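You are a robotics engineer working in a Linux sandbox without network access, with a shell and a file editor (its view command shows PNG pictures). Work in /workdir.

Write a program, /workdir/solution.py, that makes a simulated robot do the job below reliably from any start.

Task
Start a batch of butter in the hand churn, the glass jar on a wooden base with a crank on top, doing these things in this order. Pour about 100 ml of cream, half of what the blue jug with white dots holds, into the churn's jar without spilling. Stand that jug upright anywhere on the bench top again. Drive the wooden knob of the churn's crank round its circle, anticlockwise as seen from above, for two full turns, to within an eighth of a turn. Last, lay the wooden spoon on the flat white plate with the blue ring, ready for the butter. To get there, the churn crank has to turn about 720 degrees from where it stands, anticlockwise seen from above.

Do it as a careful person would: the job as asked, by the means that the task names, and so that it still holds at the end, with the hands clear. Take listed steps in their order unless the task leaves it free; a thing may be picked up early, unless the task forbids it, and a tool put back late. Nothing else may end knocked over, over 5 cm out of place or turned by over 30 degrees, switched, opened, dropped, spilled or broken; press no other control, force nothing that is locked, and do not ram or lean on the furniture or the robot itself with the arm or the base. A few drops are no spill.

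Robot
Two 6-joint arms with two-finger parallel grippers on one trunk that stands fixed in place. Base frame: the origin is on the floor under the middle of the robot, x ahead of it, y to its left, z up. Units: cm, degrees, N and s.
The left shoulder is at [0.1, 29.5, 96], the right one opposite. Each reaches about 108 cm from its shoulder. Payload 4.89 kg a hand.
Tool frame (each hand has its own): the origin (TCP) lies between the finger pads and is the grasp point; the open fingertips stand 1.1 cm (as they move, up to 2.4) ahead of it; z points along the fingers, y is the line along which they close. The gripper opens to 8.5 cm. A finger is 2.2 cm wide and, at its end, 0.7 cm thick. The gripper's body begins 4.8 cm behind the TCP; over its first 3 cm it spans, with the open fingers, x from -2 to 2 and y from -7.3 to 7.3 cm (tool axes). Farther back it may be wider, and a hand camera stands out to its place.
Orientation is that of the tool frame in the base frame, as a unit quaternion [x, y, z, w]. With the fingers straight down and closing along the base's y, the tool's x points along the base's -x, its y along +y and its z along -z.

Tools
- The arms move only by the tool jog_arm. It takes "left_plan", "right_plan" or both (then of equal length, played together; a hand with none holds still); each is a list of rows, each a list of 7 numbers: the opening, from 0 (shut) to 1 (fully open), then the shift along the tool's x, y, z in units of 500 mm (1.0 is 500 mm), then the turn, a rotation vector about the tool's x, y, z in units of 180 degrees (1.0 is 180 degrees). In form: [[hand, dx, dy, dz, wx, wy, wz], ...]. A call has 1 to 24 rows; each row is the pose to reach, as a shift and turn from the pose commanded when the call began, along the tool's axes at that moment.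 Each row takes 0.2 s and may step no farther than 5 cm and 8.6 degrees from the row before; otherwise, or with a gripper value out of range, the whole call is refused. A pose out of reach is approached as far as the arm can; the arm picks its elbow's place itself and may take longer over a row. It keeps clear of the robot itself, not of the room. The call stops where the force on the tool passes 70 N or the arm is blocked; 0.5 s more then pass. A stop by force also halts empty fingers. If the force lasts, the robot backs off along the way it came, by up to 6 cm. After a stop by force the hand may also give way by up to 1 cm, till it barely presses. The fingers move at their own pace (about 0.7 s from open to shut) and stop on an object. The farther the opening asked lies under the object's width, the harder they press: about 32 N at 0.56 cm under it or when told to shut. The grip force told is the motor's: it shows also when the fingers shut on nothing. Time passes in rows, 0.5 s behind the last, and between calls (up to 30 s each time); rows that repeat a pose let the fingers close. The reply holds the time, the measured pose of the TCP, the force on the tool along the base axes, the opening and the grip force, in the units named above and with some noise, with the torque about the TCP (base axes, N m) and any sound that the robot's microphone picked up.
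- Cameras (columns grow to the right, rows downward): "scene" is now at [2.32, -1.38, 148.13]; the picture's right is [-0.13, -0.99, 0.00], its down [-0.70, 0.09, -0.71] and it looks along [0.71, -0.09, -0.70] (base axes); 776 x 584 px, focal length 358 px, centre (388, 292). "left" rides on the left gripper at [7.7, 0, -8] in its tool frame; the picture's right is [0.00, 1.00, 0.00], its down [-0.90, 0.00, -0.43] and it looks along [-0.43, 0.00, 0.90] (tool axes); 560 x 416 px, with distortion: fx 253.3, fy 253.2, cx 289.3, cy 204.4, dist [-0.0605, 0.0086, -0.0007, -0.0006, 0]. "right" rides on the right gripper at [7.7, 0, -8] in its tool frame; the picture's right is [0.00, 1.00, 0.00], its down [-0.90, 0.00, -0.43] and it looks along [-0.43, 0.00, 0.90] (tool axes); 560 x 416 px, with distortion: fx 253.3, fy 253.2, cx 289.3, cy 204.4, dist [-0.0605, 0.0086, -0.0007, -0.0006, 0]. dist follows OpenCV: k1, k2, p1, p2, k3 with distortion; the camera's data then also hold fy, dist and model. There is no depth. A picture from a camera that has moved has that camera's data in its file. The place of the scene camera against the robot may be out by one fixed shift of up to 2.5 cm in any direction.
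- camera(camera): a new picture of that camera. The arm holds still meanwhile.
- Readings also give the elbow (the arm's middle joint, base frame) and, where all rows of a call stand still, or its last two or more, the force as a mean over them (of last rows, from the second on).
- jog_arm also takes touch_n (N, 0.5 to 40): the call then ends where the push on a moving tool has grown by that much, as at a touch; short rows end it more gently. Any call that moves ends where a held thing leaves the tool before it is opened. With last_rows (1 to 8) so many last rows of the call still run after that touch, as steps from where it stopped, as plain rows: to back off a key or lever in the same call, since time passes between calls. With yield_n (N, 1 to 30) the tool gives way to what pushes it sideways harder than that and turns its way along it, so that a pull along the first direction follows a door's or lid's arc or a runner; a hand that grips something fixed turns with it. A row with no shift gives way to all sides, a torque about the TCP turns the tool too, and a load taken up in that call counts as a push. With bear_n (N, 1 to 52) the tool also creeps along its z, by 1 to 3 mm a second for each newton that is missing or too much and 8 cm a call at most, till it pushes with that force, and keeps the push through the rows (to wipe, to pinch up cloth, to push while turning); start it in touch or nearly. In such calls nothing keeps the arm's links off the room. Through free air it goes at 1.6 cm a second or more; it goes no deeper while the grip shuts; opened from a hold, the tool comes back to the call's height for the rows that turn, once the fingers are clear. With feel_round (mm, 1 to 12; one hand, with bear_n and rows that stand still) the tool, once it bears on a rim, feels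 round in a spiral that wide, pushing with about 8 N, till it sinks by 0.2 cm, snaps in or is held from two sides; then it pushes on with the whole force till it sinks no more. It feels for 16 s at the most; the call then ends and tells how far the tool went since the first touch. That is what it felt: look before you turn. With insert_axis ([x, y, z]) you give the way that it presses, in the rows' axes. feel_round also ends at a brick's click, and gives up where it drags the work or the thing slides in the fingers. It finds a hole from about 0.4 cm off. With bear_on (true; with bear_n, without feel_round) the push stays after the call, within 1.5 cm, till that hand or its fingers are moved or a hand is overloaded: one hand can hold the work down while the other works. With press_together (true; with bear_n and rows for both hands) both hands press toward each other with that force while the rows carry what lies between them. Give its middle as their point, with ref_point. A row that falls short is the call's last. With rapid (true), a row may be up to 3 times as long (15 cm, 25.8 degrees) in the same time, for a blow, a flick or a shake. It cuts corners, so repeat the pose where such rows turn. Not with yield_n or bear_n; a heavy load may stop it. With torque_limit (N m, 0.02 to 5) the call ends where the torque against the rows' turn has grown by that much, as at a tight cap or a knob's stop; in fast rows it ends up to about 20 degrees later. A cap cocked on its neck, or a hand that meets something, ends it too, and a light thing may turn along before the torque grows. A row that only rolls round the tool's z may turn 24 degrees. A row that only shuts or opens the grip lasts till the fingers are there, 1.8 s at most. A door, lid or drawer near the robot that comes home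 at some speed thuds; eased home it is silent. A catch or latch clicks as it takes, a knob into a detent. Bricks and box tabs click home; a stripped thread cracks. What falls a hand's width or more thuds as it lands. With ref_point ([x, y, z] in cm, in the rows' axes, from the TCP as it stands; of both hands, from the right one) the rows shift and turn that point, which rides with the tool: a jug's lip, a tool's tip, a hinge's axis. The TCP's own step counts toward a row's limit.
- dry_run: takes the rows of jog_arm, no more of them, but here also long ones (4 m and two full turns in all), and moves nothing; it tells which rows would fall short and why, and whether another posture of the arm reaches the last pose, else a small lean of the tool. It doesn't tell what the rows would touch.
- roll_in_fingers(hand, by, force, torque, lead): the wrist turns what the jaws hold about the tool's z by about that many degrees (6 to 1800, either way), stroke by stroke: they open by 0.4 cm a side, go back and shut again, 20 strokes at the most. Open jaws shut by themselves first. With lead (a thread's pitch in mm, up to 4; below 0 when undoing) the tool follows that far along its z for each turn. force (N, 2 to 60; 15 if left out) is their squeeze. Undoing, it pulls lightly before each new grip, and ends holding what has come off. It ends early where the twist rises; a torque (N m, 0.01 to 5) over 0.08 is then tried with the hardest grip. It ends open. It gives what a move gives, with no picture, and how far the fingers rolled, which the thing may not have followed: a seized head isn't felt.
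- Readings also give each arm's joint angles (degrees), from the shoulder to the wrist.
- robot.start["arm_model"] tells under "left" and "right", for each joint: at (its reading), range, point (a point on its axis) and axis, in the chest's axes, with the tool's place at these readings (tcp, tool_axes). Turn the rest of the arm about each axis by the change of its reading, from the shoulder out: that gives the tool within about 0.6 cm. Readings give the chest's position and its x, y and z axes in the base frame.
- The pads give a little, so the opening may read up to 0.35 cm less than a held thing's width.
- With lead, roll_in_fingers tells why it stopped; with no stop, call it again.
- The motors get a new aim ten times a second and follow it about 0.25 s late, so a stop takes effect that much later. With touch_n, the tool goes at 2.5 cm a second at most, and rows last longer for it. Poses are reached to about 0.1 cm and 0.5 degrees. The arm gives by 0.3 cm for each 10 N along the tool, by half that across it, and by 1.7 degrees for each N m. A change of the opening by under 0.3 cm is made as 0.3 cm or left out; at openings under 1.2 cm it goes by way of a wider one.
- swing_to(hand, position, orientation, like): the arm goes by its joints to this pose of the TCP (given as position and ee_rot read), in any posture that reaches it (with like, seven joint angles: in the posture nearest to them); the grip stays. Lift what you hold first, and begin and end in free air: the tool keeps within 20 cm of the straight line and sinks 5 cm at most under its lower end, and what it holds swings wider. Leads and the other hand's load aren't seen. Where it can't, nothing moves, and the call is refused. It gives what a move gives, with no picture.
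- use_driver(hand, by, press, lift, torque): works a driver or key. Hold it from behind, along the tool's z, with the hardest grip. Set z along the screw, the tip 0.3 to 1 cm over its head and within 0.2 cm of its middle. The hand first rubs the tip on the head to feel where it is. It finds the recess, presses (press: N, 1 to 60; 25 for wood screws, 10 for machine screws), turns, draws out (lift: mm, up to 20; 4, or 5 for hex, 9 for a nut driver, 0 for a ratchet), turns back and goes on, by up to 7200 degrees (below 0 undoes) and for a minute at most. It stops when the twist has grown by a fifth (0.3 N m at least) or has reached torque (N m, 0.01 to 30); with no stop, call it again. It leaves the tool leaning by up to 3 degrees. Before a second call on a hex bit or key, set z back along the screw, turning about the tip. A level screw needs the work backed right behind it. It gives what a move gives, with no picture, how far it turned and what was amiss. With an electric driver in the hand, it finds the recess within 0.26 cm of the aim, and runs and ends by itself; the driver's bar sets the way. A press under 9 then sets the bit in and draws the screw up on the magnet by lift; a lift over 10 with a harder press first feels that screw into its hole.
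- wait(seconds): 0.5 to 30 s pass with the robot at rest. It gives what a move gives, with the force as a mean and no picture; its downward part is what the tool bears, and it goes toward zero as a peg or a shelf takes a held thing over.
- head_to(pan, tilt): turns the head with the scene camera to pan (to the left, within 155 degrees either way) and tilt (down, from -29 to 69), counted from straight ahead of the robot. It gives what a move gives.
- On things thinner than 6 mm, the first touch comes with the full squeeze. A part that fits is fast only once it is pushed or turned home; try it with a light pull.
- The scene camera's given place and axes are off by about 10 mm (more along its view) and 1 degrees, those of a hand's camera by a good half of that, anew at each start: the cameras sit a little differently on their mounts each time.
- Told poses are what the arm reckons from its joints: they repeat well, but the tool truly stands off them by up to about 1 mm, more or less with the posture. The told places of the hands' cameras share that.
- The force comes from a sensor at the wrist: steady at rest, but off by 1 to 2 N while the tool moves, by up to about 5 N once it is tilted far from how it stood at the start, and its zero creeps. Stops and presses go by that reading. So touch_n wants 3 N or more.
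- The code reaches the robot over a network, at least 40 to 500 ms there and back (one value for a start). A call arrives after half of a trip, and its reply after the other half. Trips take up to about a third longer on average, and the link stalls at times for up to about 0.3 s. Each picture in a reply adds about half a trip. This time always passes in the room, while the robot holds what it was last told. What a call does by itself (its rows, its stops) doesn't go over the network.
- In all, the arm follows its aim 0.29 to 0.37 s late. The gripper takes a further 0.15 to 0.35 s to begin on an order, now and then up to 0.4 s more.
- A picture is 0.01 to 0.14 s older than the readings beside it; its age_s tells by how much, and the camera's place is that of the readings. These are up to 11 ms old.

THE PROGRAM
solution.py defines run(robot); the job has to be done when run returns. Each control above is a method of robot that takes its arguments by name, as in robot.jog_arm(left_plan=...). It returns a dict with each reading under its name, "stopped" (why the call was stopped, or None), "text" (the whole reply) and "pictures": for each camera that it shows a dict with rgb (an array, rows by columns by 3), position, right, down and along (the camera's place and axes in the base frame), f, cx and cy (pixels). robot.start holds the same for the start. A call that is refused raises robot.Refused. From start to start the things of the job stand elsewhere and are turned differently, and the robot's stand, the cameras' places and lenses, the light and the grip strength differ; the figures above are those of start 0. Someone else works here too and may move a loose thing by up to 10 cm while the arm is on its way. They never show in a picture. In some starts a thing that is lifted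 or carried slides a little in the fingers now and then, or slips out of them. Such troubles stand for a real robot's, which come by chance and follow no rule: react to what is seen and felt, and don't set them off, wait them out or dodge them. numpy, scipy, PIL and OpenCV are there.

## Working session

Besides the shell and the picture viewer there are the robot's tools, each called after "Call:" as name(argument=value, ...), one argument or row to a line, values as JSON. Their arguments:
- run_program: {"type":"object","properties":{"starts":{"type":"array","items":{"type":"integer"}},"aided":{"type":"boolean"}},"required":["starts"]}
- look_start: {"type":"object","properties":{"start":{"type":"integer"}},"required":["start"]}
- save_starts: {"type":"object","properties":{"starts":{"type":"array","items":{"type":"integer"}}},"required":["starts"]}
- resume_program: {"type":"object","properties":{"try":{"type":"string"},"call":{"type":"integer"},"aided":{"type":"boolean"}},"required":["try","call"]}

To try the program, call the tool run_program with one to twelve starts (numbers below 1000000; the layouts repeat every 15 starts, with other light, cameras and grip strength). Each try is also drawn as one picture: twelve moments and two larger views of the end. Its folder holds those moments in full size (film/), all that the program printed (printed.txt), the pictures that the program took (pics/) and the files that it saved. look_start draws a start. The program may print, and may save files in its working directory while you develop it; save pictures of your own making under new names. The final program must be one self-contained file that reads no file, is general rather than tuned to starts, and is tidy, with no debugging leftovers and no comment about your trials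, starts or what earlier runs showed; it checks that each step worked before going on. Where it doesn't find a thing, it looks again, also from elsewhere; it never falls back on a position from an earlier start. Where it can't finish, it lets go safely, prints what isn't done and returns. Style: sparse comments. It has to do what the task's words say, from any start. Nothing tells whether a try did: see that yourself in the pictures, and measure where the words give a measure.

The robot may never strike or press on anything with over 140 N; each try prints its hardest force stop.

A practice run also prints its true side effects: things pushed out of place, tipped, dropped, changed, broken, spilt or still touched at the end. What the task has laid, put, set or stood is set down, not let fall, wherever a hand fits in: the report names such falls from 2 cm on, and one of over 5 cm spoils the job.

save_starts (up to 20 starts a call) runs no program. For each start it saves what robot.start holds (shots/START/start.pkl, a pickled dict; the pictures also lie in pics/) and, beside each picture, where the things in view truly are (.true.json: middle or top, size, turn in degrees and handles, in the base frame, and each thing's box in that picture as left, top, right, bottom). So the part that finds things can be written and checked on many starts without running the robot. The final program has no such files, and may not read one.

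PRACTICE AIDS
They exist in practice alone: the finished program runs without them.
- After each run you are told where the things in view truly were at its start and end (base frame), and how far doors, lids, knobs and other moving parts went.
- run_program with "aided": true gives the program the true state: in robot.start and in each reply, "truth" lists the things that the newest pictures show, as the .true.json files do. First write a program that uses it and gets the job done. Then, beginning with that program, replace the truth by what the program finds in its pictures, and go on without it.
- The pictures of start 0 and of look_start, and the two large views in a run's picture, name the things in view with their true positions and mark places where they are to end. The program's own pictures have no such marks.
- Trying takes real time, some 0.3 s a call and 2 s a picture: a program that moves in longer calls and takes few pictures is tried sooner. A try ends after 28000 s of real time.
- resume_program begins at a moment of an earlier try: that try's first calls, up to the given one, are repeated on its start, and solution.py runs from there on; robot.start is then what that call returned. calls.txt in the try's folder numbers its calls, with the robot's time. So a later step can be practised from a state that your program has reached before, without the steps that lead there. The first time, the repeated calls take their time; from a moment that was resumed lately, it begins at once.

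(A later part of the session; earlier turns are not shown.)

```bash
cd /workdir && ls && cat base.py cam.py world.py
```

```text
arm.py
base.py
cal.py
cam.py
dev.py
ex1.py
ex2.py
ex3.py
kin1.py
mont.py
pics
pour.py
runs
shots
solution.py
start0
t.py
v
world.py
import numpy as np
import cv2
from scipy.optimize import least_squares
from scipy.spatial.transform import Rotation as Rot

UP = np.array([0.0, 0.0, 1.0])


def unit(v):
    v = np.asarray(v, float)
    return v / np.linalg.norm(v, axis=-1, keepdims=True)


def heading(deg):
    a = np.radians(deg)
    return np.stack([np.cos(a), np.sin(a), 0.0 * a], -1)


def bearing(v):
    return np.degrees(np.arctan2(v[..., 1], v[..., 0]))


def wrap(deg):
    return (deg + 180) % 360 - 180


def turn(axis, deg):
    return Rot.from_rotvec(unit(axis) * np.radians(deg)[..., None]).as_matrix()


def aim(azimuth, pitch):
    """Tool axes for fingers that point along azimuth and pitch degrees down, camera on top."""
    h, s, c = heading(azimuth), np.sin(np.radians(pitch)), np.cos(np.radians(pitch))
    z, x = h * c - UP * s, h * s + UP * c
    return np.column_stack([x, np.cross(z, x), z])


class Chain:
    """Closed-form kinematics of one arm. The right arm is the left one mirrored."""

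    JOINTS = [0, 1, 3, 4, 5, 6]

    def __init__(self, model, chest):
        point = np.array(model["point"], float)[self.JOINTS]
        axis = unit(np.array(model["axis"], float)[self.JOINTS])
        self.range = np.array(model["range"], float)[self.JOINTS]
        self.mirror = np.array([1, np.sign(point[0, 1]), 1])
        self.base = (point[0] + chest) * self.mirror

        def across(v):
            return np.linalg.norm(v - axis[1] * (v @ axis[1]))

        self.upper, self.fore = across(point[2] - point[1]), across(point[3] - point[2])
        self.side = abs((point[4] - point[0]) @ axis[1])
        self.drop = abs((model["tcp"] - point[4]) @ axis[4])
        self.hand = abs((model["tcp"] - point[4]) @ axis[5])

    def solve(self, p, R, wrist):
        """Joint angles, spare reach in cm, and points along the arm; wrist is the sign of joint 5."""
        m = self.mirror
        p, R = np.reshape(p, (-1, 3)) * m, np.reshape(R, (-1, 3, 3)) * np.outer(m, m)
        hub = p - self.hand * R[:, :, 2]
        d = hub - self.base
        far = np.maximum(np.hypot(d[:, 0], d[:, 1]), self.side + 1)
        plane = bearing(d) + np.degrees(np.arcsin(self.side / far))
        out, left = heading(plane), heading(plane + 90)
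        xl, yl, zl = np.einsum("ni,nij->jn", left, R)
        q5 = wrist * np.arccos(np.clip(-zl, -1, 1))
        q6 = np.arctan2(-wrist * xl, wrist * yl)
        a = np.arctan2(-wrist * np.sum(out * R[:, :, 2], 1), -wrist * R[:, 2, 2])
        link = out * np.cos(a)[:, None] - UP * np.sin(a)[:, None]
        knee = hub - self.drop * link
        u, w = np.sum((knee - self.base) * out, 1), knee[:, 2] - self.base[2]
        span = np.hypot(u, w)
        q3 = np.arccos(np.clip((span ** 2 - self.upper ** 2 - self.fore ** 2) / (2 * self.upper * self.fore), -1, 1))
        q2 = np.arctan2(u, w) - np.arctan2(self.fore * np.sin(q3), self.upper + self.fore * np.cos(q3))
        q = np.degrees(np.c_[-np.radians(plane), q2, q3, q2 + q3 - a, q5, q6])
        middle = self.range.mean(1)
        q = wrap(q - middle) + middle
        elbow = self.base + self.upper * (out * np.sin(q2)[:, None] + UP * np.cos(q2)[:, None])
        inner = knee + self.side * left
        points = [hub - 2 * R[:, :, 2], hub + 2 * link, knee - 2 * link, knee + 6 * left]
        points += [inner + (elbow - inner) * t for t in (0, 0.2, 0.4, 0.6)]
        return q, self.upper + self.fore - span, np.stack(points, 1) * m

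    def ease(self, p, R, wrist):
        """Per pose, how far it is from the reach, a joint's stop or a wrist singularity, in about cm."""
        q, spare, points = self.solve(p, R, wrist)
        stop = np.minimum(q - self.range[:, 0], self.range[:, 1] - q)
        stop[:, 2] = self.range[2, 1] - q[:, 2]
        bend = 90 - np.abs(np.abs(q[:, 4]) - 90)
        return np.minimum(spare - 0.3, np.minimum(stop.min(1) - 2, bend - 12) / 4), q, points


class View:
    """A picture with its camera; mount is the camera's offset in its own axes (cm, degrees)."""

    def __init__(self, pic, mount=np.zeros(6)):
        self.rgb = cv2.GaussianBlur(np.asarray(pic["rgb"])[:, :, :3].astype(np.float32), (0, 0), 0.7)
        self.told = np.array(pic["position"], float), np.array([pic["right"], pic["down"], pic["along"]], float)
        self.K = np.array([[pic["f"], 0, pic["cx"]], [0, pic.get("fy", pic["f"]), pic["cy"]], [0, 0, 1.0]])
        self.dist = np.array(pic.get("dist", np.zeros(5)), float)
        self.place(mount)
        log = np.log(self.rgb + 12)
        self.light = log.mean(2)
        self.red = log[:, :, 0] - log[:, :, 2]

    def place(self, mount):
        c, R = self.told
        self.c, self.R = c + mount[:3] @ R, Rot.from_rotvec(np.radians(mount[3:])).as_matrix() @ R
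        return self

    def project(self, P):
        X = (np.asarray(P, float) - self.c) @ self.R.T
        z = np.maximum(X[..., 2], 1e-3)
        x, y = X[..., 0] / z, X[..., 1] / z
        k1, k2, p1, p2, k3 = self.dist
        r2 = np.minimum(x * x + y * y, 3.0)
        g = 1 + r2 * (k1 + r2 * (k2 + r2 * k3))
        u = x * g + 2 * p1 * x * y + p2 * (r2 + 2 * x * x)
        v = y * g + p1 * (r2 + 2 * y * y) + 2 * p2 * x * y
        return np.stack([self.K[0, 0] * u + self.K[0, 2], self.K[1, 1] * v + self.K[1, 2]], -1)

    def rays(self, uv):
        n = cv2.undistortPoints(np.asarray(uv, float).reshape(-1, 1, 2), self.K, self.dist).reshape(-1, 2)
        return unit(np.c_[n, np.ones(len(n))] @ self.R)

    def onto(self, uv, z):
        d = self.rays(uv)
        return self.c + d * ((z - self.c[2]) / d[:, 2])[:, None]

    def normals(self, P, along, out):
        """Pixels of edge points, and the edge's normals in the picture, on the side of out."""
        uv = self.project(P)
        n = unit((self.project(P + 0.01 * along) - uv)[..., ::-1] * [1, -1] + 1e-12)
        return uv, n * np.sign(np.sum(n * (self.project(P + 0.01 * out) - uv), -1))[..., None]


def sample(image, uv, outside=np.nan):
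    flat = np.clip(uv, -9, 5000).astype(np.float32).reshape(-1, 2)
    size = len(flat)
    flat = np.resize(flat, (size // 1000 + 1, 1000, 2))
    got = cv2.remap(image, flat, None, cv2.INTER_LINEAR, borderMode=cv2.BORDER_CONSTANT, borderValue=(outside,) * 4)
    return got.reshape(-1, *image.shape[2:])[:size].reshape(uv.shape[:-1] + image.shape[2:])


def seek(image, uv, n, reach, least):
    """Along each normal, the offset of the steepest rise of the image, and whether there is one."""
    s = np.arange(-reach - 1.5, reach + 1.6, 0.5)
    line = sample(image, uv[:, None] + n[:, None] * s[:, None])
    rise = np.nan_to_num(line[:, 4:] - line[:, :-4], nan=-1.0)
    s = s[2:-2]
    k = np.argmax(rise[:, 1:-1] * (1 - 0.3 * (s[1:-1] / reach) ** 2), 1) + 1
    a, b, c = (rise[np.arange(len(k)), k + j] for j in (-1, 0, 1))
    shift = np.clip(0.5 * (c - a) / np.maximum(2 * b - a - c, 1e-6), -1, 1)
    return s[k] + 0.5 * shift, b > least


def fit_edges(outline, x, spread, reaches, least):
    """Fit the parameters x, good to about spread, of outline(x): a list of (image, pixels, normals).

    Returns them with the share of the outline that lies on an edge.
    """
    first = x = np.array(x, float)
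    for reach in reaches:
        found = []
        for image, uv, n in outline(x):
            offset, ok = seek(image, uv, n, reach, least)
            found.append((uv + n * offset[:, None], n, ok))
        at, n, ok = (np.concatenate(f) for f in zip(*found))

        def misses(x):
            return np.sum((np.concatenate([o[1] for o in outline(x)]) - at) * n, 1)[ok]

        x = least_squares(lambda x: np.r_[misses(x), 0.5 * (x - first) / spread], x, loss="cauchy",
                          f_scale=max(0.5, reach / 5), x_scale=spread, max_nfev=12, diff_step=None).x
    return x, np.sum(np.abs(misses(x)) < 1.0) / len(ok)


def segment(a, b, out, count):
    a, b = np.array(a, float), np.array(b, float)
    t = (np.arange(count)[:, None] + 0.5) / count
    return np.stack([a + (b - a) * t, np.tile(unit(b - a), (count, 1)), np.tile(out, (count, 1))])


def finger_edges(width):
    """Edges of the open fingers' pads in the tool frame: points, directions, and the way to the brighter side."""
    w = width / 2
    one = np.concatenate([
        segment((1.1, w + 0.14, 0.9), (1.1, w + 0.14, -2.5), (0, 1, 0), 14),
        segment((1.1, w + 0.72, 0.0), (1.1, w + 0.72, -2.5), (0, -1, 0), 10),
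        segment((1.1, w + 0.2, -2.65), (1.1, w + 0.66, -2.65), (0, 0, 1), 5),
        segment((1.1, w + 0.02, 1.1), (1.1, w + 0.14, 1.1), (0, 0, 1), 3),
        segment((0.8, w, 1.1), (-0.7, w, 1.1), (0, 0, 1), 8),
        segment((-1.1, w, 0.6), (-1.1, w, -2.0), (-1, 0, 0), 12)], 1)
    return np.concatenate([one, one * [1, -1, 1]], 1)


# Sizes of the things, in cm.
JUG_H, JUG_R, RIM_R = 9.0, 3.4, 3.15
JAR_R, JAR_TOP = 8.5, 16.8
CRANK_R, KNOB_Z = 8.5, 29.0
PLATE_R, PLATE_H = 11.0, 2.4
SPOON_L = 26.0

# What is screwed to the bench or belongs to the separator, from the foot of the churn's axis.
RODS = np.array([
    [0, 0, 5, 0, 0, 22, 0.5], [-0.8, 0, 21.4, 11, 0, 21.4, 1.5], [10.5, 0, 0, 10.5, 0, 21.4, 1.7],
    [0, 0, 23, 0, 0, 24.4, 1.8], [-7.5, 10, 0.8, -7.5, -10, 0.8, 1.3], [-7.5, 10, 0.8, 12, 10, 0.8, 1.3],
    [-7.5, -10, 0.8, 12, -10, 0.8, 1.3],
    [-2, 48, 0, -2, 48, 31, 7.5], [-2, 48, 39, -2, 48, 41, 12.5], [-8.5, 44.3, 28.6, -18.7, 40.8, 20.3, 1.3],
    [-7.8, 51.8, 25, -18.7, 55.9, 20.4, 1.5], [-9, 48, 32.3, -13, 52.6, 32.3, 2], [-2, 44, 18, -2, 33, 18, 2],
    [-2, 32.5, 18, -2, 32.5, 5.3, 1], [-2, 32, 5.3, -2, 24.5, 5.3, 1.3], [-8, 40.5, 0, 4, 40.5, 0, 2],
    [10, -38, 0, 14, -38, 58, 3.5], [-6, -37.8, 12, 2, -37.8, 14, 2], [-19, -83, 3, -25, -100, 3, 10]])
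DRUMS = np.array([[0, 0, 8.9, JAR_TOP], [-19.7, 40.7, 4.7, 8], [-20, 56.5, 6.5, 13], [2, -37.9, 5.8, 17.5],
                  [5, -38, 8, 2], [3, -81, 20, 32]])
WALL_X, EDGE_X = 18.0, -36.0


def hand_balls(width):
    """The gripper and its camera as balls (x, y, z, radius) in the tool frame."""
    w = width / 2
    half = [(x, w + 0.6, z + (4.25 - w) * 0.3, 0.75) for x in (-0.55, 0.55) for z in (0.5, -0.5, -1.5)]
    half += [(x, w + 0.6, -3.3, 1.3) for x in (-0.8, 0.8)]
    half += [(0, w + 2.4, -3.8, 1.6), (0, 0.5 * w + 4.3, -5.8, 1.7), (0, 5.8, -7.8, 1.7)]
    balls = half + [(x, -y, z, r) for x, y, z, r in half]
    balls += [(0, 0, -7.8, 3.1), (0, 0, -12, 4.2), (0, 0, -15.5, 4.2), (0, 0, -19, 4.4), (8.6, 0, -9.6, 2.6), (5.2, 0, -11.3, 1.5)]
    return np.array(balls)


def jug_balls(handle):
    """The upright jug as balls, from the middle of its rim."""
    ring = heading(np.arange(0, 360, 30.0))
    balls = [(*(ring[k] * (r - 0.7) + UP * z), 0.8) for r, z in ((RIM_R, -0.6), (3.2, -8.3)) for k in range(12)]
    balls += [(0, 0, z, JUG_R) for z in (-3.2, -4.5, -5.8)]
    loop = ((4.3, -1.4), (5.8, -1.2), (7.2, -1.7), (7.9, -3.0), (7.7, -4.6), (6.6, -5.8), (5.0, -6.4))
    return np.array(balls + [(*(heading(handle) * r + UP * z), 0.8) for r, z in loop])


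def gaps(points, radii, rods, drums):
    """Distance of each ball from the nearest rod or standing drum."""
    x = points.reshape(-1, 3)
    a, d = rods[:, :3], rods[:, 3:6] - rods[:, :3]
    dd = np.maximum((d * d).sum(1), 1e-9)
    along = x @ d.T - (a * d).sum(1)
    t = np.clip(along / dd, 0, 1)
    square = (x * x).sum(1)[:, None] - 2 * x @ a.T + (a * a).sum(1) - 2 * t * along + t * t * dd
    gap = (np.sqrt(np.maximum(square, 0)) - rods[:, 6]).min(1)
    for cx, cy, r, top in drums:
        side, over = np.hypot(x[:, 0] - cx, x[:, 1] - cy) - r, x[:, 2] - top
        gap = np.minimum(gap, np.hypot(np.maximum(side, 0), np.maximum(over, 0)) + np.minimum(np.maximum(side, over), 0))
    return gap.reshape(points.shape[:-1]) - radii


def carried(balls, p, R):
    return np.einsum("nij,kj->nki", R, balls[:, :3]) + p[:, None]
```

```bash
cd /workdir && cat arm.py pour.py dev.py cal.py mont.py
```

```text
class Failed(Exception):
    pass


def under(azimuth, pitch):
    """Tool axes for fingers that point along azimuth and pitch degrees down, camera below."""
    return aim(azimuth, pitch) * [-1, -1, 1]


class Room:
    """What stands on the bench, for keeping clear of it."""

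    def __init__(self, foot):
        self.foot = np.array(foot, float)
        self.crank = -90.0
        self.loose = {}

    def gaps(self, points, radii, skip=()):
        x = points - self.foot
        rods, drums = [RODS], [DRUMS]
        if "crank" not in skip:
            kx, ky, _ = CRANK_R * heading(self.crank)
            rods.append([[0, 0, 24.3, kx, ky, 24.3, 1.2], [kx, ky, 26, kx, ky, 31.3, 1.4]])
        for name, (at, angle) in self.loose.items():
            if name in skip:
                continue
            at, d = at - self.foot, heading(angle)
            if name == "jug":
                drums.append([[at[0], at[1], JUG_R, JUG_H]])
                rods += [[[*(at + UP * z), *(at + UP * z + 7.5 * d), 1.1]] for z in (4, 7.3)]
            elif name == "plate":
                drums.append([[at[0], at[1], PLATE_R, PLATE_H]])
            else:
                rods.append([[*(at - 12.5 * d), *(at + 12.5 * d), 0.8], [*(at + 9 * d - UP), *(at + 11 * d - UP), 2.2]])
        gap = np.minimum(gaps(x, radii, np.vstack(rods), np.vstack(drums)), WALL_X - x[..., 0] - radii)
        return gap if "bench" in skip else np.minimum(gap, x[..., 2] - radii)


class Arm:
    def __init__(self, robot, side):
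        self.robot, self.side = robot, side
        self.chain = Chain(robot.start["arm_model"][side], np.array(robot.start["chest position"]))
        self.take(robot.start)
        self.opening = min(1.0, self.width / 8.5)
        self.load = np.zeros((0, 4))

    def take(self, reply):
        s = self.side
        self.reply = reply
        self.p = np.array(reply[s + "_position"], float)
        self.R = Rot.from_quat(reply[s + "_ee_rot"]).as_matrix()
        self.width = reply[s + "_grip_width"]
        self.force = np.array(reply.get(s + "_mean force", reply[s + "_force"]), float)
        self.torque = np.array(reply[s + "_wrist_torque"], float)

    def play(self, P, R, **options):
        """Go through these poses; tell whether the last one was reached."""
        for i in range(0, len(P), 24):
            p, r = P[i:i + 24], R[i:i + 24]
            rows = np.c_[np.full(len(p), self.opening), (p - self.p) @ self.R / 50,
                         Rot.from_matrix(self.R.T @ r).as_rotvec() / np.pi]
            self.take(self.robot.jog_arm(**{self.side + "_plan": rows.tolist()}, **options))
            off = np.degrees(Rot.from_matrix(self.R.T @ r[-1]).magnitude())
            if self.reply["stopped"] or np.linalg.norm(self.p - p[-1]) > 0.8 or off > 2.5:
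                print('SHORT',self.side,self.reply["stopped"],self.p,p[-1],off,self.reply['text'].split('time:')[0],self.reply['text'].split('tilt:')[-1]) #DBG
                return False
        return True

    def line(self, p, R=None, step=3.0, swing=6.0, start=None, spin=0):
        p0, R0 = start or (self.p, self.R)
        R = R0 if R is None else R
        w = Rot.from_matrix(R @ R0.T).as_rotvec()
        n = int(np.ceil(max(np.linalg.norm(p - p0) / step, np.degrees(np.linalg.norm(w)) / swing, 1)))
        t = np.arange(1, n + 1)[:, None] / n
        return p0 + (p - p0) * t, Rot.from_rotvec(w * t).as_matrix() @ R0

    def move(self, p, R=None, step=3.0, swing=6.0, **options):
        return self.play(*self.line(np.array(p, float), R, step, swing), **options)

    def grip(self, opening):
        self.opening = opening
        self.play(np.array([self.p] * 2), np.array([self.R] * 2))

    def rest(self, seconds):
        self.take(self.robot.wait(seconds=seconds))

    def look(self):
        return View(self.robot.camera(camera=self.side)["pictures"][self.side])

    def margins(self, room, P, R, balls, skip=()):
        """Least gap to the room and least ease of the arm over these poses."""
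        ease, q, links = self.chain.ease(P, R, 1)
        if len(q) > 1 and np.abs(np.diff(q, axis=0)).max() > 90:
            return -9.0, -9.0
        gap = min(room.gaps(carried(balls, P, R), balls[:, 3], skip).min(), room.gaps(links, 6.0).min())
        return gap, ease.min()


def pour_path(hold, side, azimuth, lip, height, tilts):
    """Tool poses that tip the jug towards side (from the hand's azimuth) with its lip over the given place."""
    pitch, rim = hold
    R0 = under(0, pitch)
    R = turn(UP, azimuth) @ turn(heading(side + 90), tilts) @ R0
    rise = height + (11.5 - height) * np.clip(1 - (tilts / 52) ** 1.5, 0, 1)
    return lip + UP * (JAR_TOP + rise)[:, None] - R @ (rim + heading(side) @ R0 * RIM_R), R


def plan_pour(arm, room, hold, handle):
    pitch, rim = hold
    R0 = under(0, pitch)
    hand, jug = hand_balls(2 * JUG_R), jug_balls(handle)
    balls = np.vstack([hand, np.c_[jug[:, :3] @ R0 + rim, jug[:, 3]]])
    tilts = np.array([0, 20, 35, 50, 62, 72.0])
    fall = np.array([0.5, 1.5, 3, 4.5, 6, 8])
    best = (-np.inf, None)
    for side in (-75, -60, -45, -30, 45, 60, 75):
        if abs(wrap(side - handle)) < 55:
            continue
        P, R = pour_path(hold, side, 0, np.zeros(3), 11.5, tilts[2:])
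        stream = np.outer(0.3 * np.sqrt(fall), heading(side)) + np.outer(JAR_TOP + 11.5 - fall, UP)
        dry = (np.linalg.norm(carried(hand, P, R)[:, :, None] - stream, axis=-1) - hand[:, 3, None]).min()
        if dry < 0.8:
            continue
        for azimuth in range(-80, 31, 10):
            for where in range(90, 226, 15):
                lip = room.foot + 4.7 * heading(where) - 0.8 * heading(azimuth + side)
                for height in (5, 6.5, 8, 10):
                    score = 0.5 * min(dry, 2) - 0.2 * height
                    if score + 3 <= best[0]:
                        break
                    gap, ease = arm.margins(room, *pour_path(hold, side, azimuth, lip, height, tilts), balls, ("jug",))
                    if ease < 0:
                        break
                    score += min(gap, 2) + 0.5 * min(ease, 2)
                    if gap > 0.8 and score > best[0]:
                        best = (score, (side, azimuth, lip, height), gap, ease, dry)
    return best


def plan_grasps(arm, room):
    at, handle = room.loose["jug"]
    hand = hand_balls(8.5)
    loop = jug_balls(handle)[-7:] + [*(at + UP * JUG_H), 0]
    found = []
    for pitch in (40, 50, 60, 68):
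        for azimuth in range(-80, 81, 5):
            R = under(azimuth, pitch)
            p = at + UP * (JUG_H - 3.1) - 0.4 * np.cos(np.radians(pitch)) * heading(azimuth)
            P = np.array([p + UP * 16, p + UP * 8, p + UP * 4, p] + [p - R[:, 2] * d for d in (3, 6, 10)])
            Rs = np.array([R] * len(P))
            gap, ease = arm.margins(room, P, Rs, hand, ("jug",))
            near = (np.linalg.norm(carried(hand, P, Rs)[:, :, None] - loop[:, :3], axis=-1) - hand[:, 3, None] - loop[:, 3]).min()
            if min(gap, near) > 0.5 and ease > 0:
                score = min(gap, 2.5) + min(near, 2) + 0.3 * min(ease, 3) - 0.004 * abs(azimuth + 15)
                found.append((score, pitch, azimuth, p, R, gap, near, ease))
    return sorted(found, key=lambda g: -g[0])
import json,pickle,glob,os
exec(open('base.py').read()+open('cam.py').read())
from mont import mont
np.set_printoptions(precision=2,suppress=True,linewidth=170)
def loadpic(f):
    f=f.replace('.png','').replace('.json','')
    p=json.load(open(f+'.json')); p['rgb']=cv2.imread(f+'.png')[:,:,::-1].copy(); return p
def load(f): return View(loadpic(f))
def crop(v,P,half,scale,curves=(),grid=False):
    u,w=v.project(P); x0,y0=int(u-half),int(w-half)
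    M=np.array([[scale,0,-x0*scale],[0,scale,-y0*scale]],float)
    im=cv2.warpAffine(v.rgb[:,:,::-1],M,(2*half*scale,2*half*scale),flags=cv2.INTER_CUBIC)
    for c in curves:
        for q in v.project(c).reshape(-1,2):
            cv2.circle(im,(int(round((q[0]-x0)*scale)),int(round((q[1]-y0)*scale))),1,(0,255,255),-1)
    if grid:
        for k in range(0,2*half):
            if (x0+k)%20==0: cv2.line(im,(k*scale,0),(k*scale,8),(0,255,0),1); cv2.putText(im,str(x0+k),(k*scale-12,22),0,0.4,(0,255,0))
            if (y0+k)%20==0: cv2.line(im,(0,k*scale),(8,k*scale),(0,255,0),1); cv2.putText(im,str(y0+k),(10,k*scale+4),0,0.4,(0,255,0))
    return im
def circle(c,r,n=40):
    a=np.linspace(0,2*np.pi,n,endpoint=False); return np.array(c)+r*np.c_[np.cos(a),np.sin(a),0*a]
def tri(vs,uvs):
    A=np.zeros((3,3));b=np.zeros(3)
    for v,uv in zip(vs,uvs):
        d=v.rays([uv])[0];M=np.eye(3)-np.outer(d,d);A+=M;b+=M@v.c
    return np.linalg.solve(A,b)
from dev import *
from scipy.sparse import lil_matrix
w=8.53/2
SEG=[[(1.1,w+0.14,0.8),(1.1,w+0.14,-2.3),(0,1,0),14],
     [(1.1,w+0.69,0.0),(1.1,w+0.69,-2.3),(0,-1,0),10],
     [(1.1,w+0.22,-2.2),(1.1,w+0.6,-2.2),(0,0,1),0],
     [(1.1,w+0.04,0.95),(1.1,w+0.16,0.95),(0,0,1),4],
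     [(0.7,w,1.1),(-0.6,w,1.1),(0,0,1),8],
     [(-1.1,w+0.01,0.4),(-1.1,w+0.01,-2.0),(-1,0,0),12],
     [(-1.5,1.0,-2.9),(-1.5,2.0,-2.9),(0,0,1),8]]
SEG=[s for s in SEG if s[3]]
data=[]
for s in range(60):
    d=pickle.load(open(f'shots/{s}/start.pkl','rb'))
    for c in ('left','right'):
        data.append((View(d['pictures'][c]),np.array(d[c+'_position']),Rot.from_quat(d[c+'_ee_rot']).as_matrix()))
v,p,R=data[0]
for z in (-4.8,-5.3):
  d=v.rays([(345,388)])[0]@R; c=(v.c-p)@R; print('palm',c+d*(z-c[2])/d[2])
d=v.rays([(345,388)])[0]@R; P=c+d*(-4.8-c[2])/d[2]; SEG[-1][0]=(P[0],P[1]-0.3,P[2]); SEG[-1][1]=(P[0],P[1]+0.15,P[2])
def edges(g):
    one=np.concatenate([segment(np.array(a)+g[i],np.array(b)+g[i],o,n) for i,(a,b,o,n) in enumerate(SEG)],1)
    return np.concatenate([one,one*[1,-1,1]],1)
SP=np.array([.35,.35,.6,.35,.35,.35])
def calib(v,p,R,E,x0=None):
    P,T,O=E[0]@R.T+p,E[1]@R.T,E[2]@R.T
    v.place(np.zeros(6))
    if x0 is None:
        uv,n=v.normals(P,T,O)
        g=np.arange(-1.5,1.51,0.1); S=np.stack(np.meshgrid(g,g,np.arange(-2.1,2.11,0.3)),-1).reshape(-1,3)
        U=v.project(P-(S@v.R)[:,None])
        sc=np.clip(sample(v.light,U+2*n,0)-sample(v.light,U-2*n,0),-0.4,0.4).mean(1)
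        x0=np.r_[S[sc.argmax()],0,0,0]
    x,q=fit_edges(lambda x:[(v.light,*v.place(x).normals(P,T,O))],np.r_[x0[:3],0,0,0],np.array([1,1,1,.2,.2,.3]),(5,2,2),0.1)
    uv,n=v.place(x).normals(P,T,O); off,ok=seek(v.light,uv,n,5,0.1)
    return x,q,uv+n*off[:,None],n,ok,off
g=np.zeros((len(SEG),3)); X=[None]*len(data)
for it in range(3):
    E=edges(g); res=[calib(*d,E,x) for d,x in zip(data,X)]; X=np.array([r[0] for r in res])
    print('q',np.percentile([r[1] for r in res],[0,5,50]),X.mean(0),X.std(0))
    print(np.nanmedian([np.where(r[4],r[5],np.nan) for r in res],0).reshape(2,-1).round(1))
    m=E.shape[1]
    def f(z):
        E=edges(z[:g.size].reshape(-1,3)); out=[]
        for (v,p,R),x,r in zip(data,z[g.size:].reshape(-1,6),res):
            e=np.sum((v.place(x).project(E[0]@R.T+p)-r[2])*r[3],1)*r[4]
            out.append(np.r_[np.sign(e)*np.sqrt(np.log1p((e/0.4)**2)),x/SP])
        return np.r_[np.concatenate(out),z[:g.size]/np.repeat([.1]*(len(SEG)-1)+[1],3)]
    J=lil_matrix((len(data)*(m+6)+g.size,g.size+X.size)); J[:,:g.size]=1
    for i in range(len(data)): J[i*(m+6):(i+1)*(m+6),g.size+6*i:g.size+6*i+6]=1
    z=least_squares(f,np.r_[g.ravel(),X.ravel()],jac_sparsity=J,max_nfev=25,x_scale=0.1).x
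    g=z[:g.size].reshape(-1,3); X=z[g.size:].reshape(-1,6); print(X.mean(0),X.std(0),X[0])
for s,d in zip(SEG,g): print((np.array(s[0])+d-[0,w,0]).round(3),(np.array(s[1])+d-[0,w,0]).round(3))
import cv2,numpy as np,sys
def mont(files,out,cols=2,scale=1.0):
    ims=[cv2.imread(f) if isinstance(f,str) else f for f in files]
    ims=[cv2.resize(i,None,fx=scale,fy=scale,interpolation=cv2.INTER_CUBIC if scale>1 else cv2.INTER_AREA) for i in ims]
    h=max(i.shape[0] for i in ims);w=max(i.shape[1] for i in ims)
    rows=(len(ims)+cols-1)//cols
    M=np.zeros((rows*h,cols*w,3),np.uint8)
    for k,i in enumerate(ims):
        M[k//cols*h:k//cols*h+i.shape[0],k%cols*w:k%cols*w+i.shape[1]]=i
    cv2.imwrite(out,M)
if __name__=='__main__':
    mont(sys.argv[4:],sys.argv[1],int(sys.argv[2]),float(sys.argv[3]))
```

```bash
cd /workdir && cat ex2.py ex3.py; ls runs runs/*; cat shots/0/pics/000_scene.true.json
```

```text
import pickle
def run(robot):
    np.set_printoptions(precision=2,suppress=True,linewidth=150)
    T={t['name']:t for t in robot.start['truth']}
    L=Arm(robot,'left'); Rr=Arm(robot,'right')
    p=np.array([62,12,115.]);R=aim(0,0)
    L.swing(p,R,L.chain.inverse(p,R,[0,0,100,15,-88,0]))
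    p=np.array([50,-14,117.]);R=aim(90,-25)
    q=Rr.chain.inverse(p,R,Rr.q); print(q)
    p=np.array([50,-14,112.]);R=aim(70,0)
    try:
        Rr.swing(p,R,Rr.q)
    except robot.Refused as e: print(e)
    print(Rr.q,Rr.at)
    log=[]
    def snap():
        log.append((L.at,L.axes,L.width,Rr.look(),robot.camera(camera='scene')['pictures']['scene']))
    snap()
    L.move(L.p,L.R@turn([0,0,1],90),swing=8); snap()
    L.grip(0.8); snap()
    L.grip(0.3); snap()
    L.grip(0.0); snap(); print(L.width)
    L.grip(1)
    pickle.dump(log,open('grip.pkl','wb'))
    L.move([55,25,118],aim(20,10),swing=8); L.look()
    L.move([55,42,112],aim(20,10),swing=8); L.look()
    L.move([55,55,112],aim(0,10),swing=8); L.look()
    L.move([60,45,106],aim(10,40),swing=8); L.look()
    L.move([70,22,112],aim(55,10),swing=8); L.look()
    L.move([55,25,118],aim(0,40),swing=8)
    Rr.move([55,-20,112],aim(0,10),swing=8); Rr.look()
    Rr.move([60,-5,112],aim(-30,10),swing=8); Rr.look()


import pickle,time
def run(robot):
    np.set_printoptions(precision=2,suppress=True,linewidth=150)
    print(robot.start.keys())
    if 'arm_model' not in robot.start: robot.start['arm_model']=pickle.load(open('/workdir/shots/0/start.pkl','rb'))['arm_model']
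    L=Arm(robot,'left'); Rr=Arm(robot,'right'); L.opening=0
    room=Room([93,10,80])
    at=np.array([78.8,29,80])-2.6*heading(155); room.loose['jug']=(at,155)
    for g in plan_grasps(L,room):
        sc,pitch,az,p,R=g[:5]
        hold=(pitch,(at+UP*9-p)@R)
        b=plan_pour(L,room,hold,155-az)
        if b[1]: break
    def weigh(tag,n=1):
        for i in range(n):
            L.rest(2); print(tag,L.reply['time'],L.force,L.torque,time.time()-t0)
    t0=time.time()
    side,azimuth,lip,height=b[1]
    R=aim(10,-10); cam=lip+UP*19-aim(10,15.5)[:,2]*27
    Rr.take(robot.swing_to(hand='right',position=[45,-20,110],orientation=Rot.from_matrix(R).as_quat().tolist(),like=[20,0,0,110,40,-90,0]))
    Rr.move(cam-R@[7.7,0,-8],R); print(Rr.reply['right_joint angles'])
    a=0
    for goal in (44,48,51,54,57):
        tl=np.linspace(a,goal,int((goal-a)/(3 if a==0 else 1))+2)[1:]; a=goal
        L.play(*pour_path(hold,side,azimuth,lip,height,tl)); Rr.look(); print(goal,L.reply['time'],time.time()-t0)
        weigh(goal); Rr.look()
    weigh(goal);weigh(goal)
    Rr.look()
    L.play(*pour_path(hold,side,azimuth,lip,height,np.linspace(a,0,15)[1:])); weigh('over',1); Rr.look()
runs:
002_start0
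003_start0
004_start0
005_start0
006_start0
007_start0

runs/002_start0:
calls.txt
film
film.png
pics
printed.txt
solution.py

runs/003_start0:
calls.txt
film
film.png
pics
printed.txt
solution.py

runs/004_start0:
calls.txt
film
film.png
grip.pkl
pics
printed.txt
solution.py

runs/005_start0:
calls.txt
film
film.png
pics
printed.txt
solution.py

runs/006_start0:
calls.txt
film
film.png
pics
printed.txt
solution.py

runs/007_start0:
calls.txt
film
film.png
pics
printed.txt
solution.py
{"time_s": 0.0, "things": [{"name": "coffee bean jug", "centre": [78.8, 29.0, 84.5], "size": [12.0, 6.8, 9.0], "yaw": 155.0, "tilt": 0, "foot_top_z": [80.0, 89.0], "handles": [[74.1, 31.2, 85.4]], "box": [217, 240, 256, 282]}, {"name": "churn jar", "centre": [93.0, 10.0, 89.3], "size": [17.0, 17.0, 15.0], "yaw": -90.0, "tilt": 0, "foot_top_z": [81.8, 96.8], "box": [269, 178, 336, 253]}, {"name": "dairy bench", "top": [84.0, -32.0, 80.0], "size": [224.0, 54.0], "yaw": -90.0}, {"name": "churn crank", "centre": [93.0, 6.9, 98.8], "handles": [[93.0, 1.5, 109.0]], "moves": "turns", "axis": [0.0, 0.0, 1.0], "pivot": [93.0, 10.0, 102.3], "now": 0.0, "shut_open": [0.0, 360.0], "box": [289, 134, 333, 237]}, {"name": "butter spoon", "centre": [63.1, 8.0, 80.4], "size": [26.0, 4.2, 0.8], "yaw": 169.0, "tilt": 0, "foot_top_z": [80.0, 80.8], "box": [295, 276, 326, 354]}, {"name": "plate", "centre": [75.3, -22.1, 81.2], "size": [22.0, 22.0, 2.4], "yaw": -110.0, "tilt": 0, "foot_top_z": [80.0, 82.4], "box": [384, 242, 464, 295]}]}
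```

View /workdir/start0/pics/000_scene.png

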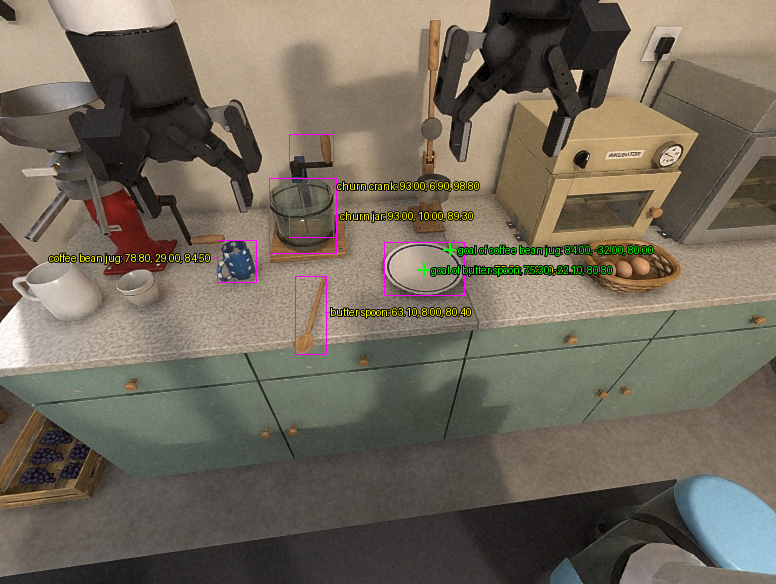

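```bash
cd /workdir && cat runs/005_start0/solution.py | tail -70; cat runs/005_start0/printed.txt | tail -60; ls runs/005_start0/pics | head -20
```

```text
def plan_grasps(arm, room):
    at, handle = room.loose["jug"]
    hand = hand_balls(8.5)
    loop = jug_balls(handle)[-7:] + [*(at + UP * JUG_H), 0]
    found = []
    for pitch in (40, 50, 60, 68):
        for azimuth in range(-80, 81, 5):
            R = under(azimuth, pitch)
            p = at + UP * (JUG_H - 3.1) - 0.4 * np.cos(np.radians(pitch)) * heading(azimuth)
            P = np.array([p + UP * 16, p + UP * 8, p + UP * 4, p] + [p - R[:, 2] * d for d in (3, 6, 10)])
            Rs = np.array([R] * len(P))
            gap, ease = arm.margins(room, P, Rs, hand, ("jug",))
            near = (np.linalg.norm(carried(hand, P, Rs)[:, :, None] - loop[:, :3], axis=-1) - hand[:, 3, None] - loop[:, 3]).min()
            if min(gap, near) > 0.5 and ease > 0:
                score = min(gap, 2.5) + min(near, 2) + 0.3 * min(ease, 3) - 0.004 * abs(azimuth + 15)
                found.append((score, pitch, azimuth, p, R, gap, near, ease))
    return sorted(found, key=lambda g: -g[0])


import pickle
def run(robot):
    np.set_printoptions(precision=2,suppress=True,linewidth=150)
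    T={t['name']:t for t in robot.start['truth']}
    L=Arm(robot,'left'); Rr=Arm(robot,'right')
    room=Room([*T['churn jar']['centre'][:2],80])
    j=T['coffee bean jug']; at=np.array([*j['centre'][:2],80])-2.6*heading(j['yaw']); room.loose['jug']=(at,j['yaw'])
    Rr.move([40,-45,125],under(0,90),4,8)
    for g in plan_grasps(L,room):
        sc,pitch,az,p,R=g[:5]
        hold=(pitch,(at+UP*9-p)@R)
        b=plan_pour(L,room,hold,j['yaw']-az)
        if b[1]: break
    print(pitch,az,b)
    def truth(tag):
        r=robot.camera(camera='scene'); 
        for t in r['truth']:
            if 'jug' in t['name']: print(tag,t, L.at, L.width)
    def weigh(tag,n=2):
        for i in range(n):
            L.rest(8); print(tag,L.reply['time'],L.force,L.torque)
    def view(t,az,pitch,d):
        R=under(az,pitch+25.5)
        cam=t-aim(az,pitch)[:,2]*d
        print(L.move(cam-R@np.array([7.7,0,-8]),R,4,8)); L.look()
    view(at+UP*8,0,62,24)
    view(at+UP*8,0,45,24)
    L.move(p-R[:,2]*10,R); L.look()
    L.move(p+UP*3,R,1.5); weigh('empty')
    L.move(p,R,1); L.look()
    L.grip(0); print(L.width,L.reply['left_gripper_force'],L.force); L.look()
    L.move(p+UP*3,R,0.6); weigh('full',3); L.look(); truth('lifted')
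    side,azimuth,lip,height=b[1]
    P,Rs=pour_path(hold,side,azimuth,lip,height,np.array([0.]))
    L.move([*p[:2],P[0][2]],R,1.5)
    L.move(P[0],Rs[0],1.5,4); L.look(); truth('over'); weigh('over',1)
    a=0
    for goal in (25,32,36,40,44,48,52,55,58):
        tl=np.linspace(a,goal,int((goal-a)/(3 if a==0 else 1))+2)[1:]; a=goal
        print(goal,L.play(*pour_path(hold,side,azimuth,lip,height,tl)),L.force); L.look(); truth(goal)
    L.rest(4); L.look()
    L.play(*pour_path(hold,side,azimuth,lip,height,np.linspace(a,0,15)[1:])); weigh('over',1); L.look()
    L.move([*p[:2],P[0][2]],R,1.5,4); L.move(p+UP*3,R,1.5); weigh('half',3); truth('back')
    print(L.move(p-UP*1,R,0.3,touch_n=4),L.reply['stopped'],L.at,p)
    L.grip(1); L.move(L.p+UP*3,R,1); weigh('empty')
    L.move(p-R[:,2]*10,R)
    view(at+UP*8,0,45,24)
    view(at+UP*8,0,62,24)
    view(room.foot+UP*10,-20,45,34)
68 -5 (np.float64(2.659357796337053), (-45, -60, array([91.99, 15.31, 80.  ]), 6.5), np.float64(1.9593577963370528), np.float64(2.732918522345966), np.float64(2.245069095389921))
True
True
empty 19.4 [-0.29  0.03  0.61] [0.   0.01 0.01]
empty 28.0 [-0.31  0.03  0.63] [-0.08 -0.01 -0.02]
7.15 31.9 [-0.26  0.5   0.48]
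full 42.3 [-0.28  0.17 -3.21] [-0.04 -0.07 -0.02]
full 50.9 [-0.26  0.16 -3.23] [-0.04 -0.11 -0.01]
full 59.5 [-0.21  0.11 -3.26] [-0.04 -0.07 -0.01]
lifted {'name': 'coffee bean jug', 'centre': [78.9, 29.0, 87.5], 'size': [12.0, 6.8, 9.0], 'yaw': 155.0, 'tilt': 0, 'foot_top_z': [83.0, 92.0], 'handles': [[74.2, 31.2, 88.4]]} [81.03 27.95 88.83] 7.15
lifted {'name': 'skim milk jug', 'centre': [72.5, 69.2, 86.0], 'size': [15.1, 9.9, 12.0], 'yaw': 90.0, 'tilt': 0, 'foot_top_z': [80.0, 92.0], 'handles': [[72.5, 76.0, 87.2]]} [81.03 27.95 88.83] 7.15
over {'name': 'coffee bean jug', 'centre': [92.3, 20.9, 103.7], 'size': [12.0, 6.8, 9.0], 'yaw': 100.0, 'tilt': 0, 'foot_top_z': [99.2, 108.2], 'handles': [[91.4, 26.0, 104.6]]} [ 92.73  18.48 105.11] 7.15
over 75.0 [ 0.59  0.12 -3.13] [-0.05  0.05 -0.07]
25 True [ 0.   0.5 -2.8]
25 {'name': 'coffee bean jug', 'centre': [92.8, 22.1, 104.8], 'size': [12.0, 6.8, 9.0], 'yaw': 102.0, 'tilt': 25, 'foot_top_z': [97.9, 111.8], 'handles': [[91.7, 26.5, 107.6]]} [ 93.03  19.4  105.23] 7.15
32 True [-0.4  0.7 -2.8]
32 {'name': 'coffee bean jug', 'centre': [92.8, 22.3, 104.9], 'size': [12.0, 6.8, 9.0], 'yaw': 103.0, 'tilt': 32, 'foot_top_z': [97.4, 112.4], 'handles': [[91.6, 26.3, 108.2]]} [ 93.03  19.55 104.97] 7.15
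36 True [-0.7  0.8 -2.9]
36 {'name': 'coffee bean jug', 'centre': [92.8, 22.4, 104.9], 'size': [12.0, 6.8, 9.0], 'yaw': 105.0, 'tilt': 36, 'foot_top_z': [97.2, 112.6], 'handles': [[91.6, 26.2, 108.4]]} [ 93.09  19.63 104.81] 7.15
40 True [-0.4  1.1 -2.7]
40 {'name': 'coffee bean jug', 'centre': [92.8, 22.4, 105.0], 'size': [12.0, 6.8, 9.0], 'yaw': 106.0, 'tilt': 40, 'foot_top_z': [97.1, 112.8], 'handles': [[91.4, 25.9, 108.7]]} [ 93.04  19.67 104.65] 7.15
44 True [-0.3  1.1 -3.6]
44 {'name': 'coffee bean jug', 'centre': [92.8, 22.4, 104.9], 'size': [12.0, 6.8, 9.0], 'yaw': 107.0, 'tilt': 44, 'foot_top_z': [96.9, 112.9], 'handles': [[91.4, 25.6, 108.8]]} [ 93.06  19.67 104.38] 7.15
48 True [-0.3  0.6 -2.5]
48 {'name': 'coffee bean jug', 'centre': [92.8, 22.3, 104.8], 'size': [12.0, 6.8, 9.0], 'yaw': 109.0, 'tilt': 48, 'foot_top_z': [96.7, 112.9], 'handles': [[91.4, 25.3, 108.9]]} [ 93.1   19.7  104.16] 7.15
52 True [-0.1  1.7 -3.4]
52 {'name': 'coffee bean jug', 'centre': [92.7, 22.2, 104.8], 'size': [12.0, 6.8, 9.0], 'yaw': 112.0, 'tilt': 52, 'foot_top_z': [96.6, 113.0], 'handles': [[91.2, 24.9, 109.1]]} [ 93.05  19.62 103.94] 7.15
55 True [-0.1  0.9 -3.2]
55 {'name': 'coffee bean jug', 'centre': [92.7, 22.2, 105.1], 'size': [12.0, 6.8, 9.0], 'yaw': 113.0, 'tilt': 55, 'foot_top_z': [96.9, 113.3], 'handles': [[91.1, 24.7, 109.5]]} [ 93.    19.64 104.16] 7.15
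58 True [-0.1  1.5 -3.3]
58 {'name': 'coffee bean jug', 'centre': [92.7, 22.0, 105.5], 'size': [12.0, 6.8, 9.0], 'yaw': 116.0, 'tilt': 58, 'foot_top_z': [97.3, 113.7], 'handles': [[91.1, 24.2, 110.0]]} [ 93.01  19.49 104.42] 7.15
over 110.7 [ 0.47 -0.04 -2.05] [ 0.02  0.09 -0.06]
half 125.9 [-0.28  0.36 -2.27] [-0.06 -0.05 -0.03]
half 134.4 [-0.25  0.39 -2.34] [-0.07 -0.05 -0.03]
half 143.0 [-0.23  0.36 -2.38] [-0.06 -0.02 -0.02]
back {'name': 'coffee bean jug', 'centre': [78.9, 29.0, 87.5], 'size': [12.0, 6.8, 9.0], 'yaw': 155.0, 'tilt': 0, 'foot_top_z': [82.9, 92.0], 'handles': [[74.2, 31.2, 88.4]]} [80.99 27.96 88.87] 7.15
back {'name': 'skim milk jug', 'centre': [72.5, 69.2, 86.0], 'size': [15.1, 9.9, 12.0], 'yaw': 90.0, 'tilt': 0, 'foot_top_z': [80.0, 92.0], 'handles': [[72.5, 76.0, 87.2]]} [80.99 27.96 88.87] 7.15
False stopped in row 13 (left hand): the force on the tool changed by as much as was asked; the commanded pose now lies on the row's line, as far along as the tool got [80.99 27.95 85.9 ] [81.01 27.91 85.9 ]
empty 157.8 [-0.41  0.41 -0.96] [-0.02 -0.13 -0.03]
empty 166.3 [-0.39  0.38 -1.  ] [-0.01 -0.09 -0.02]
True
True
True
000_left.json
000_left.png
000_right.json
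000_right.png
000_scene.json
000_scene.png
004_left.json
004_left.png
006_left.json
006_left.png
008_left.json
008_left.png
015_left.json
015_left.png
017_left.json
017_left.png
026_left.json
026_left.png
027_scene.json
027_scene.png
```

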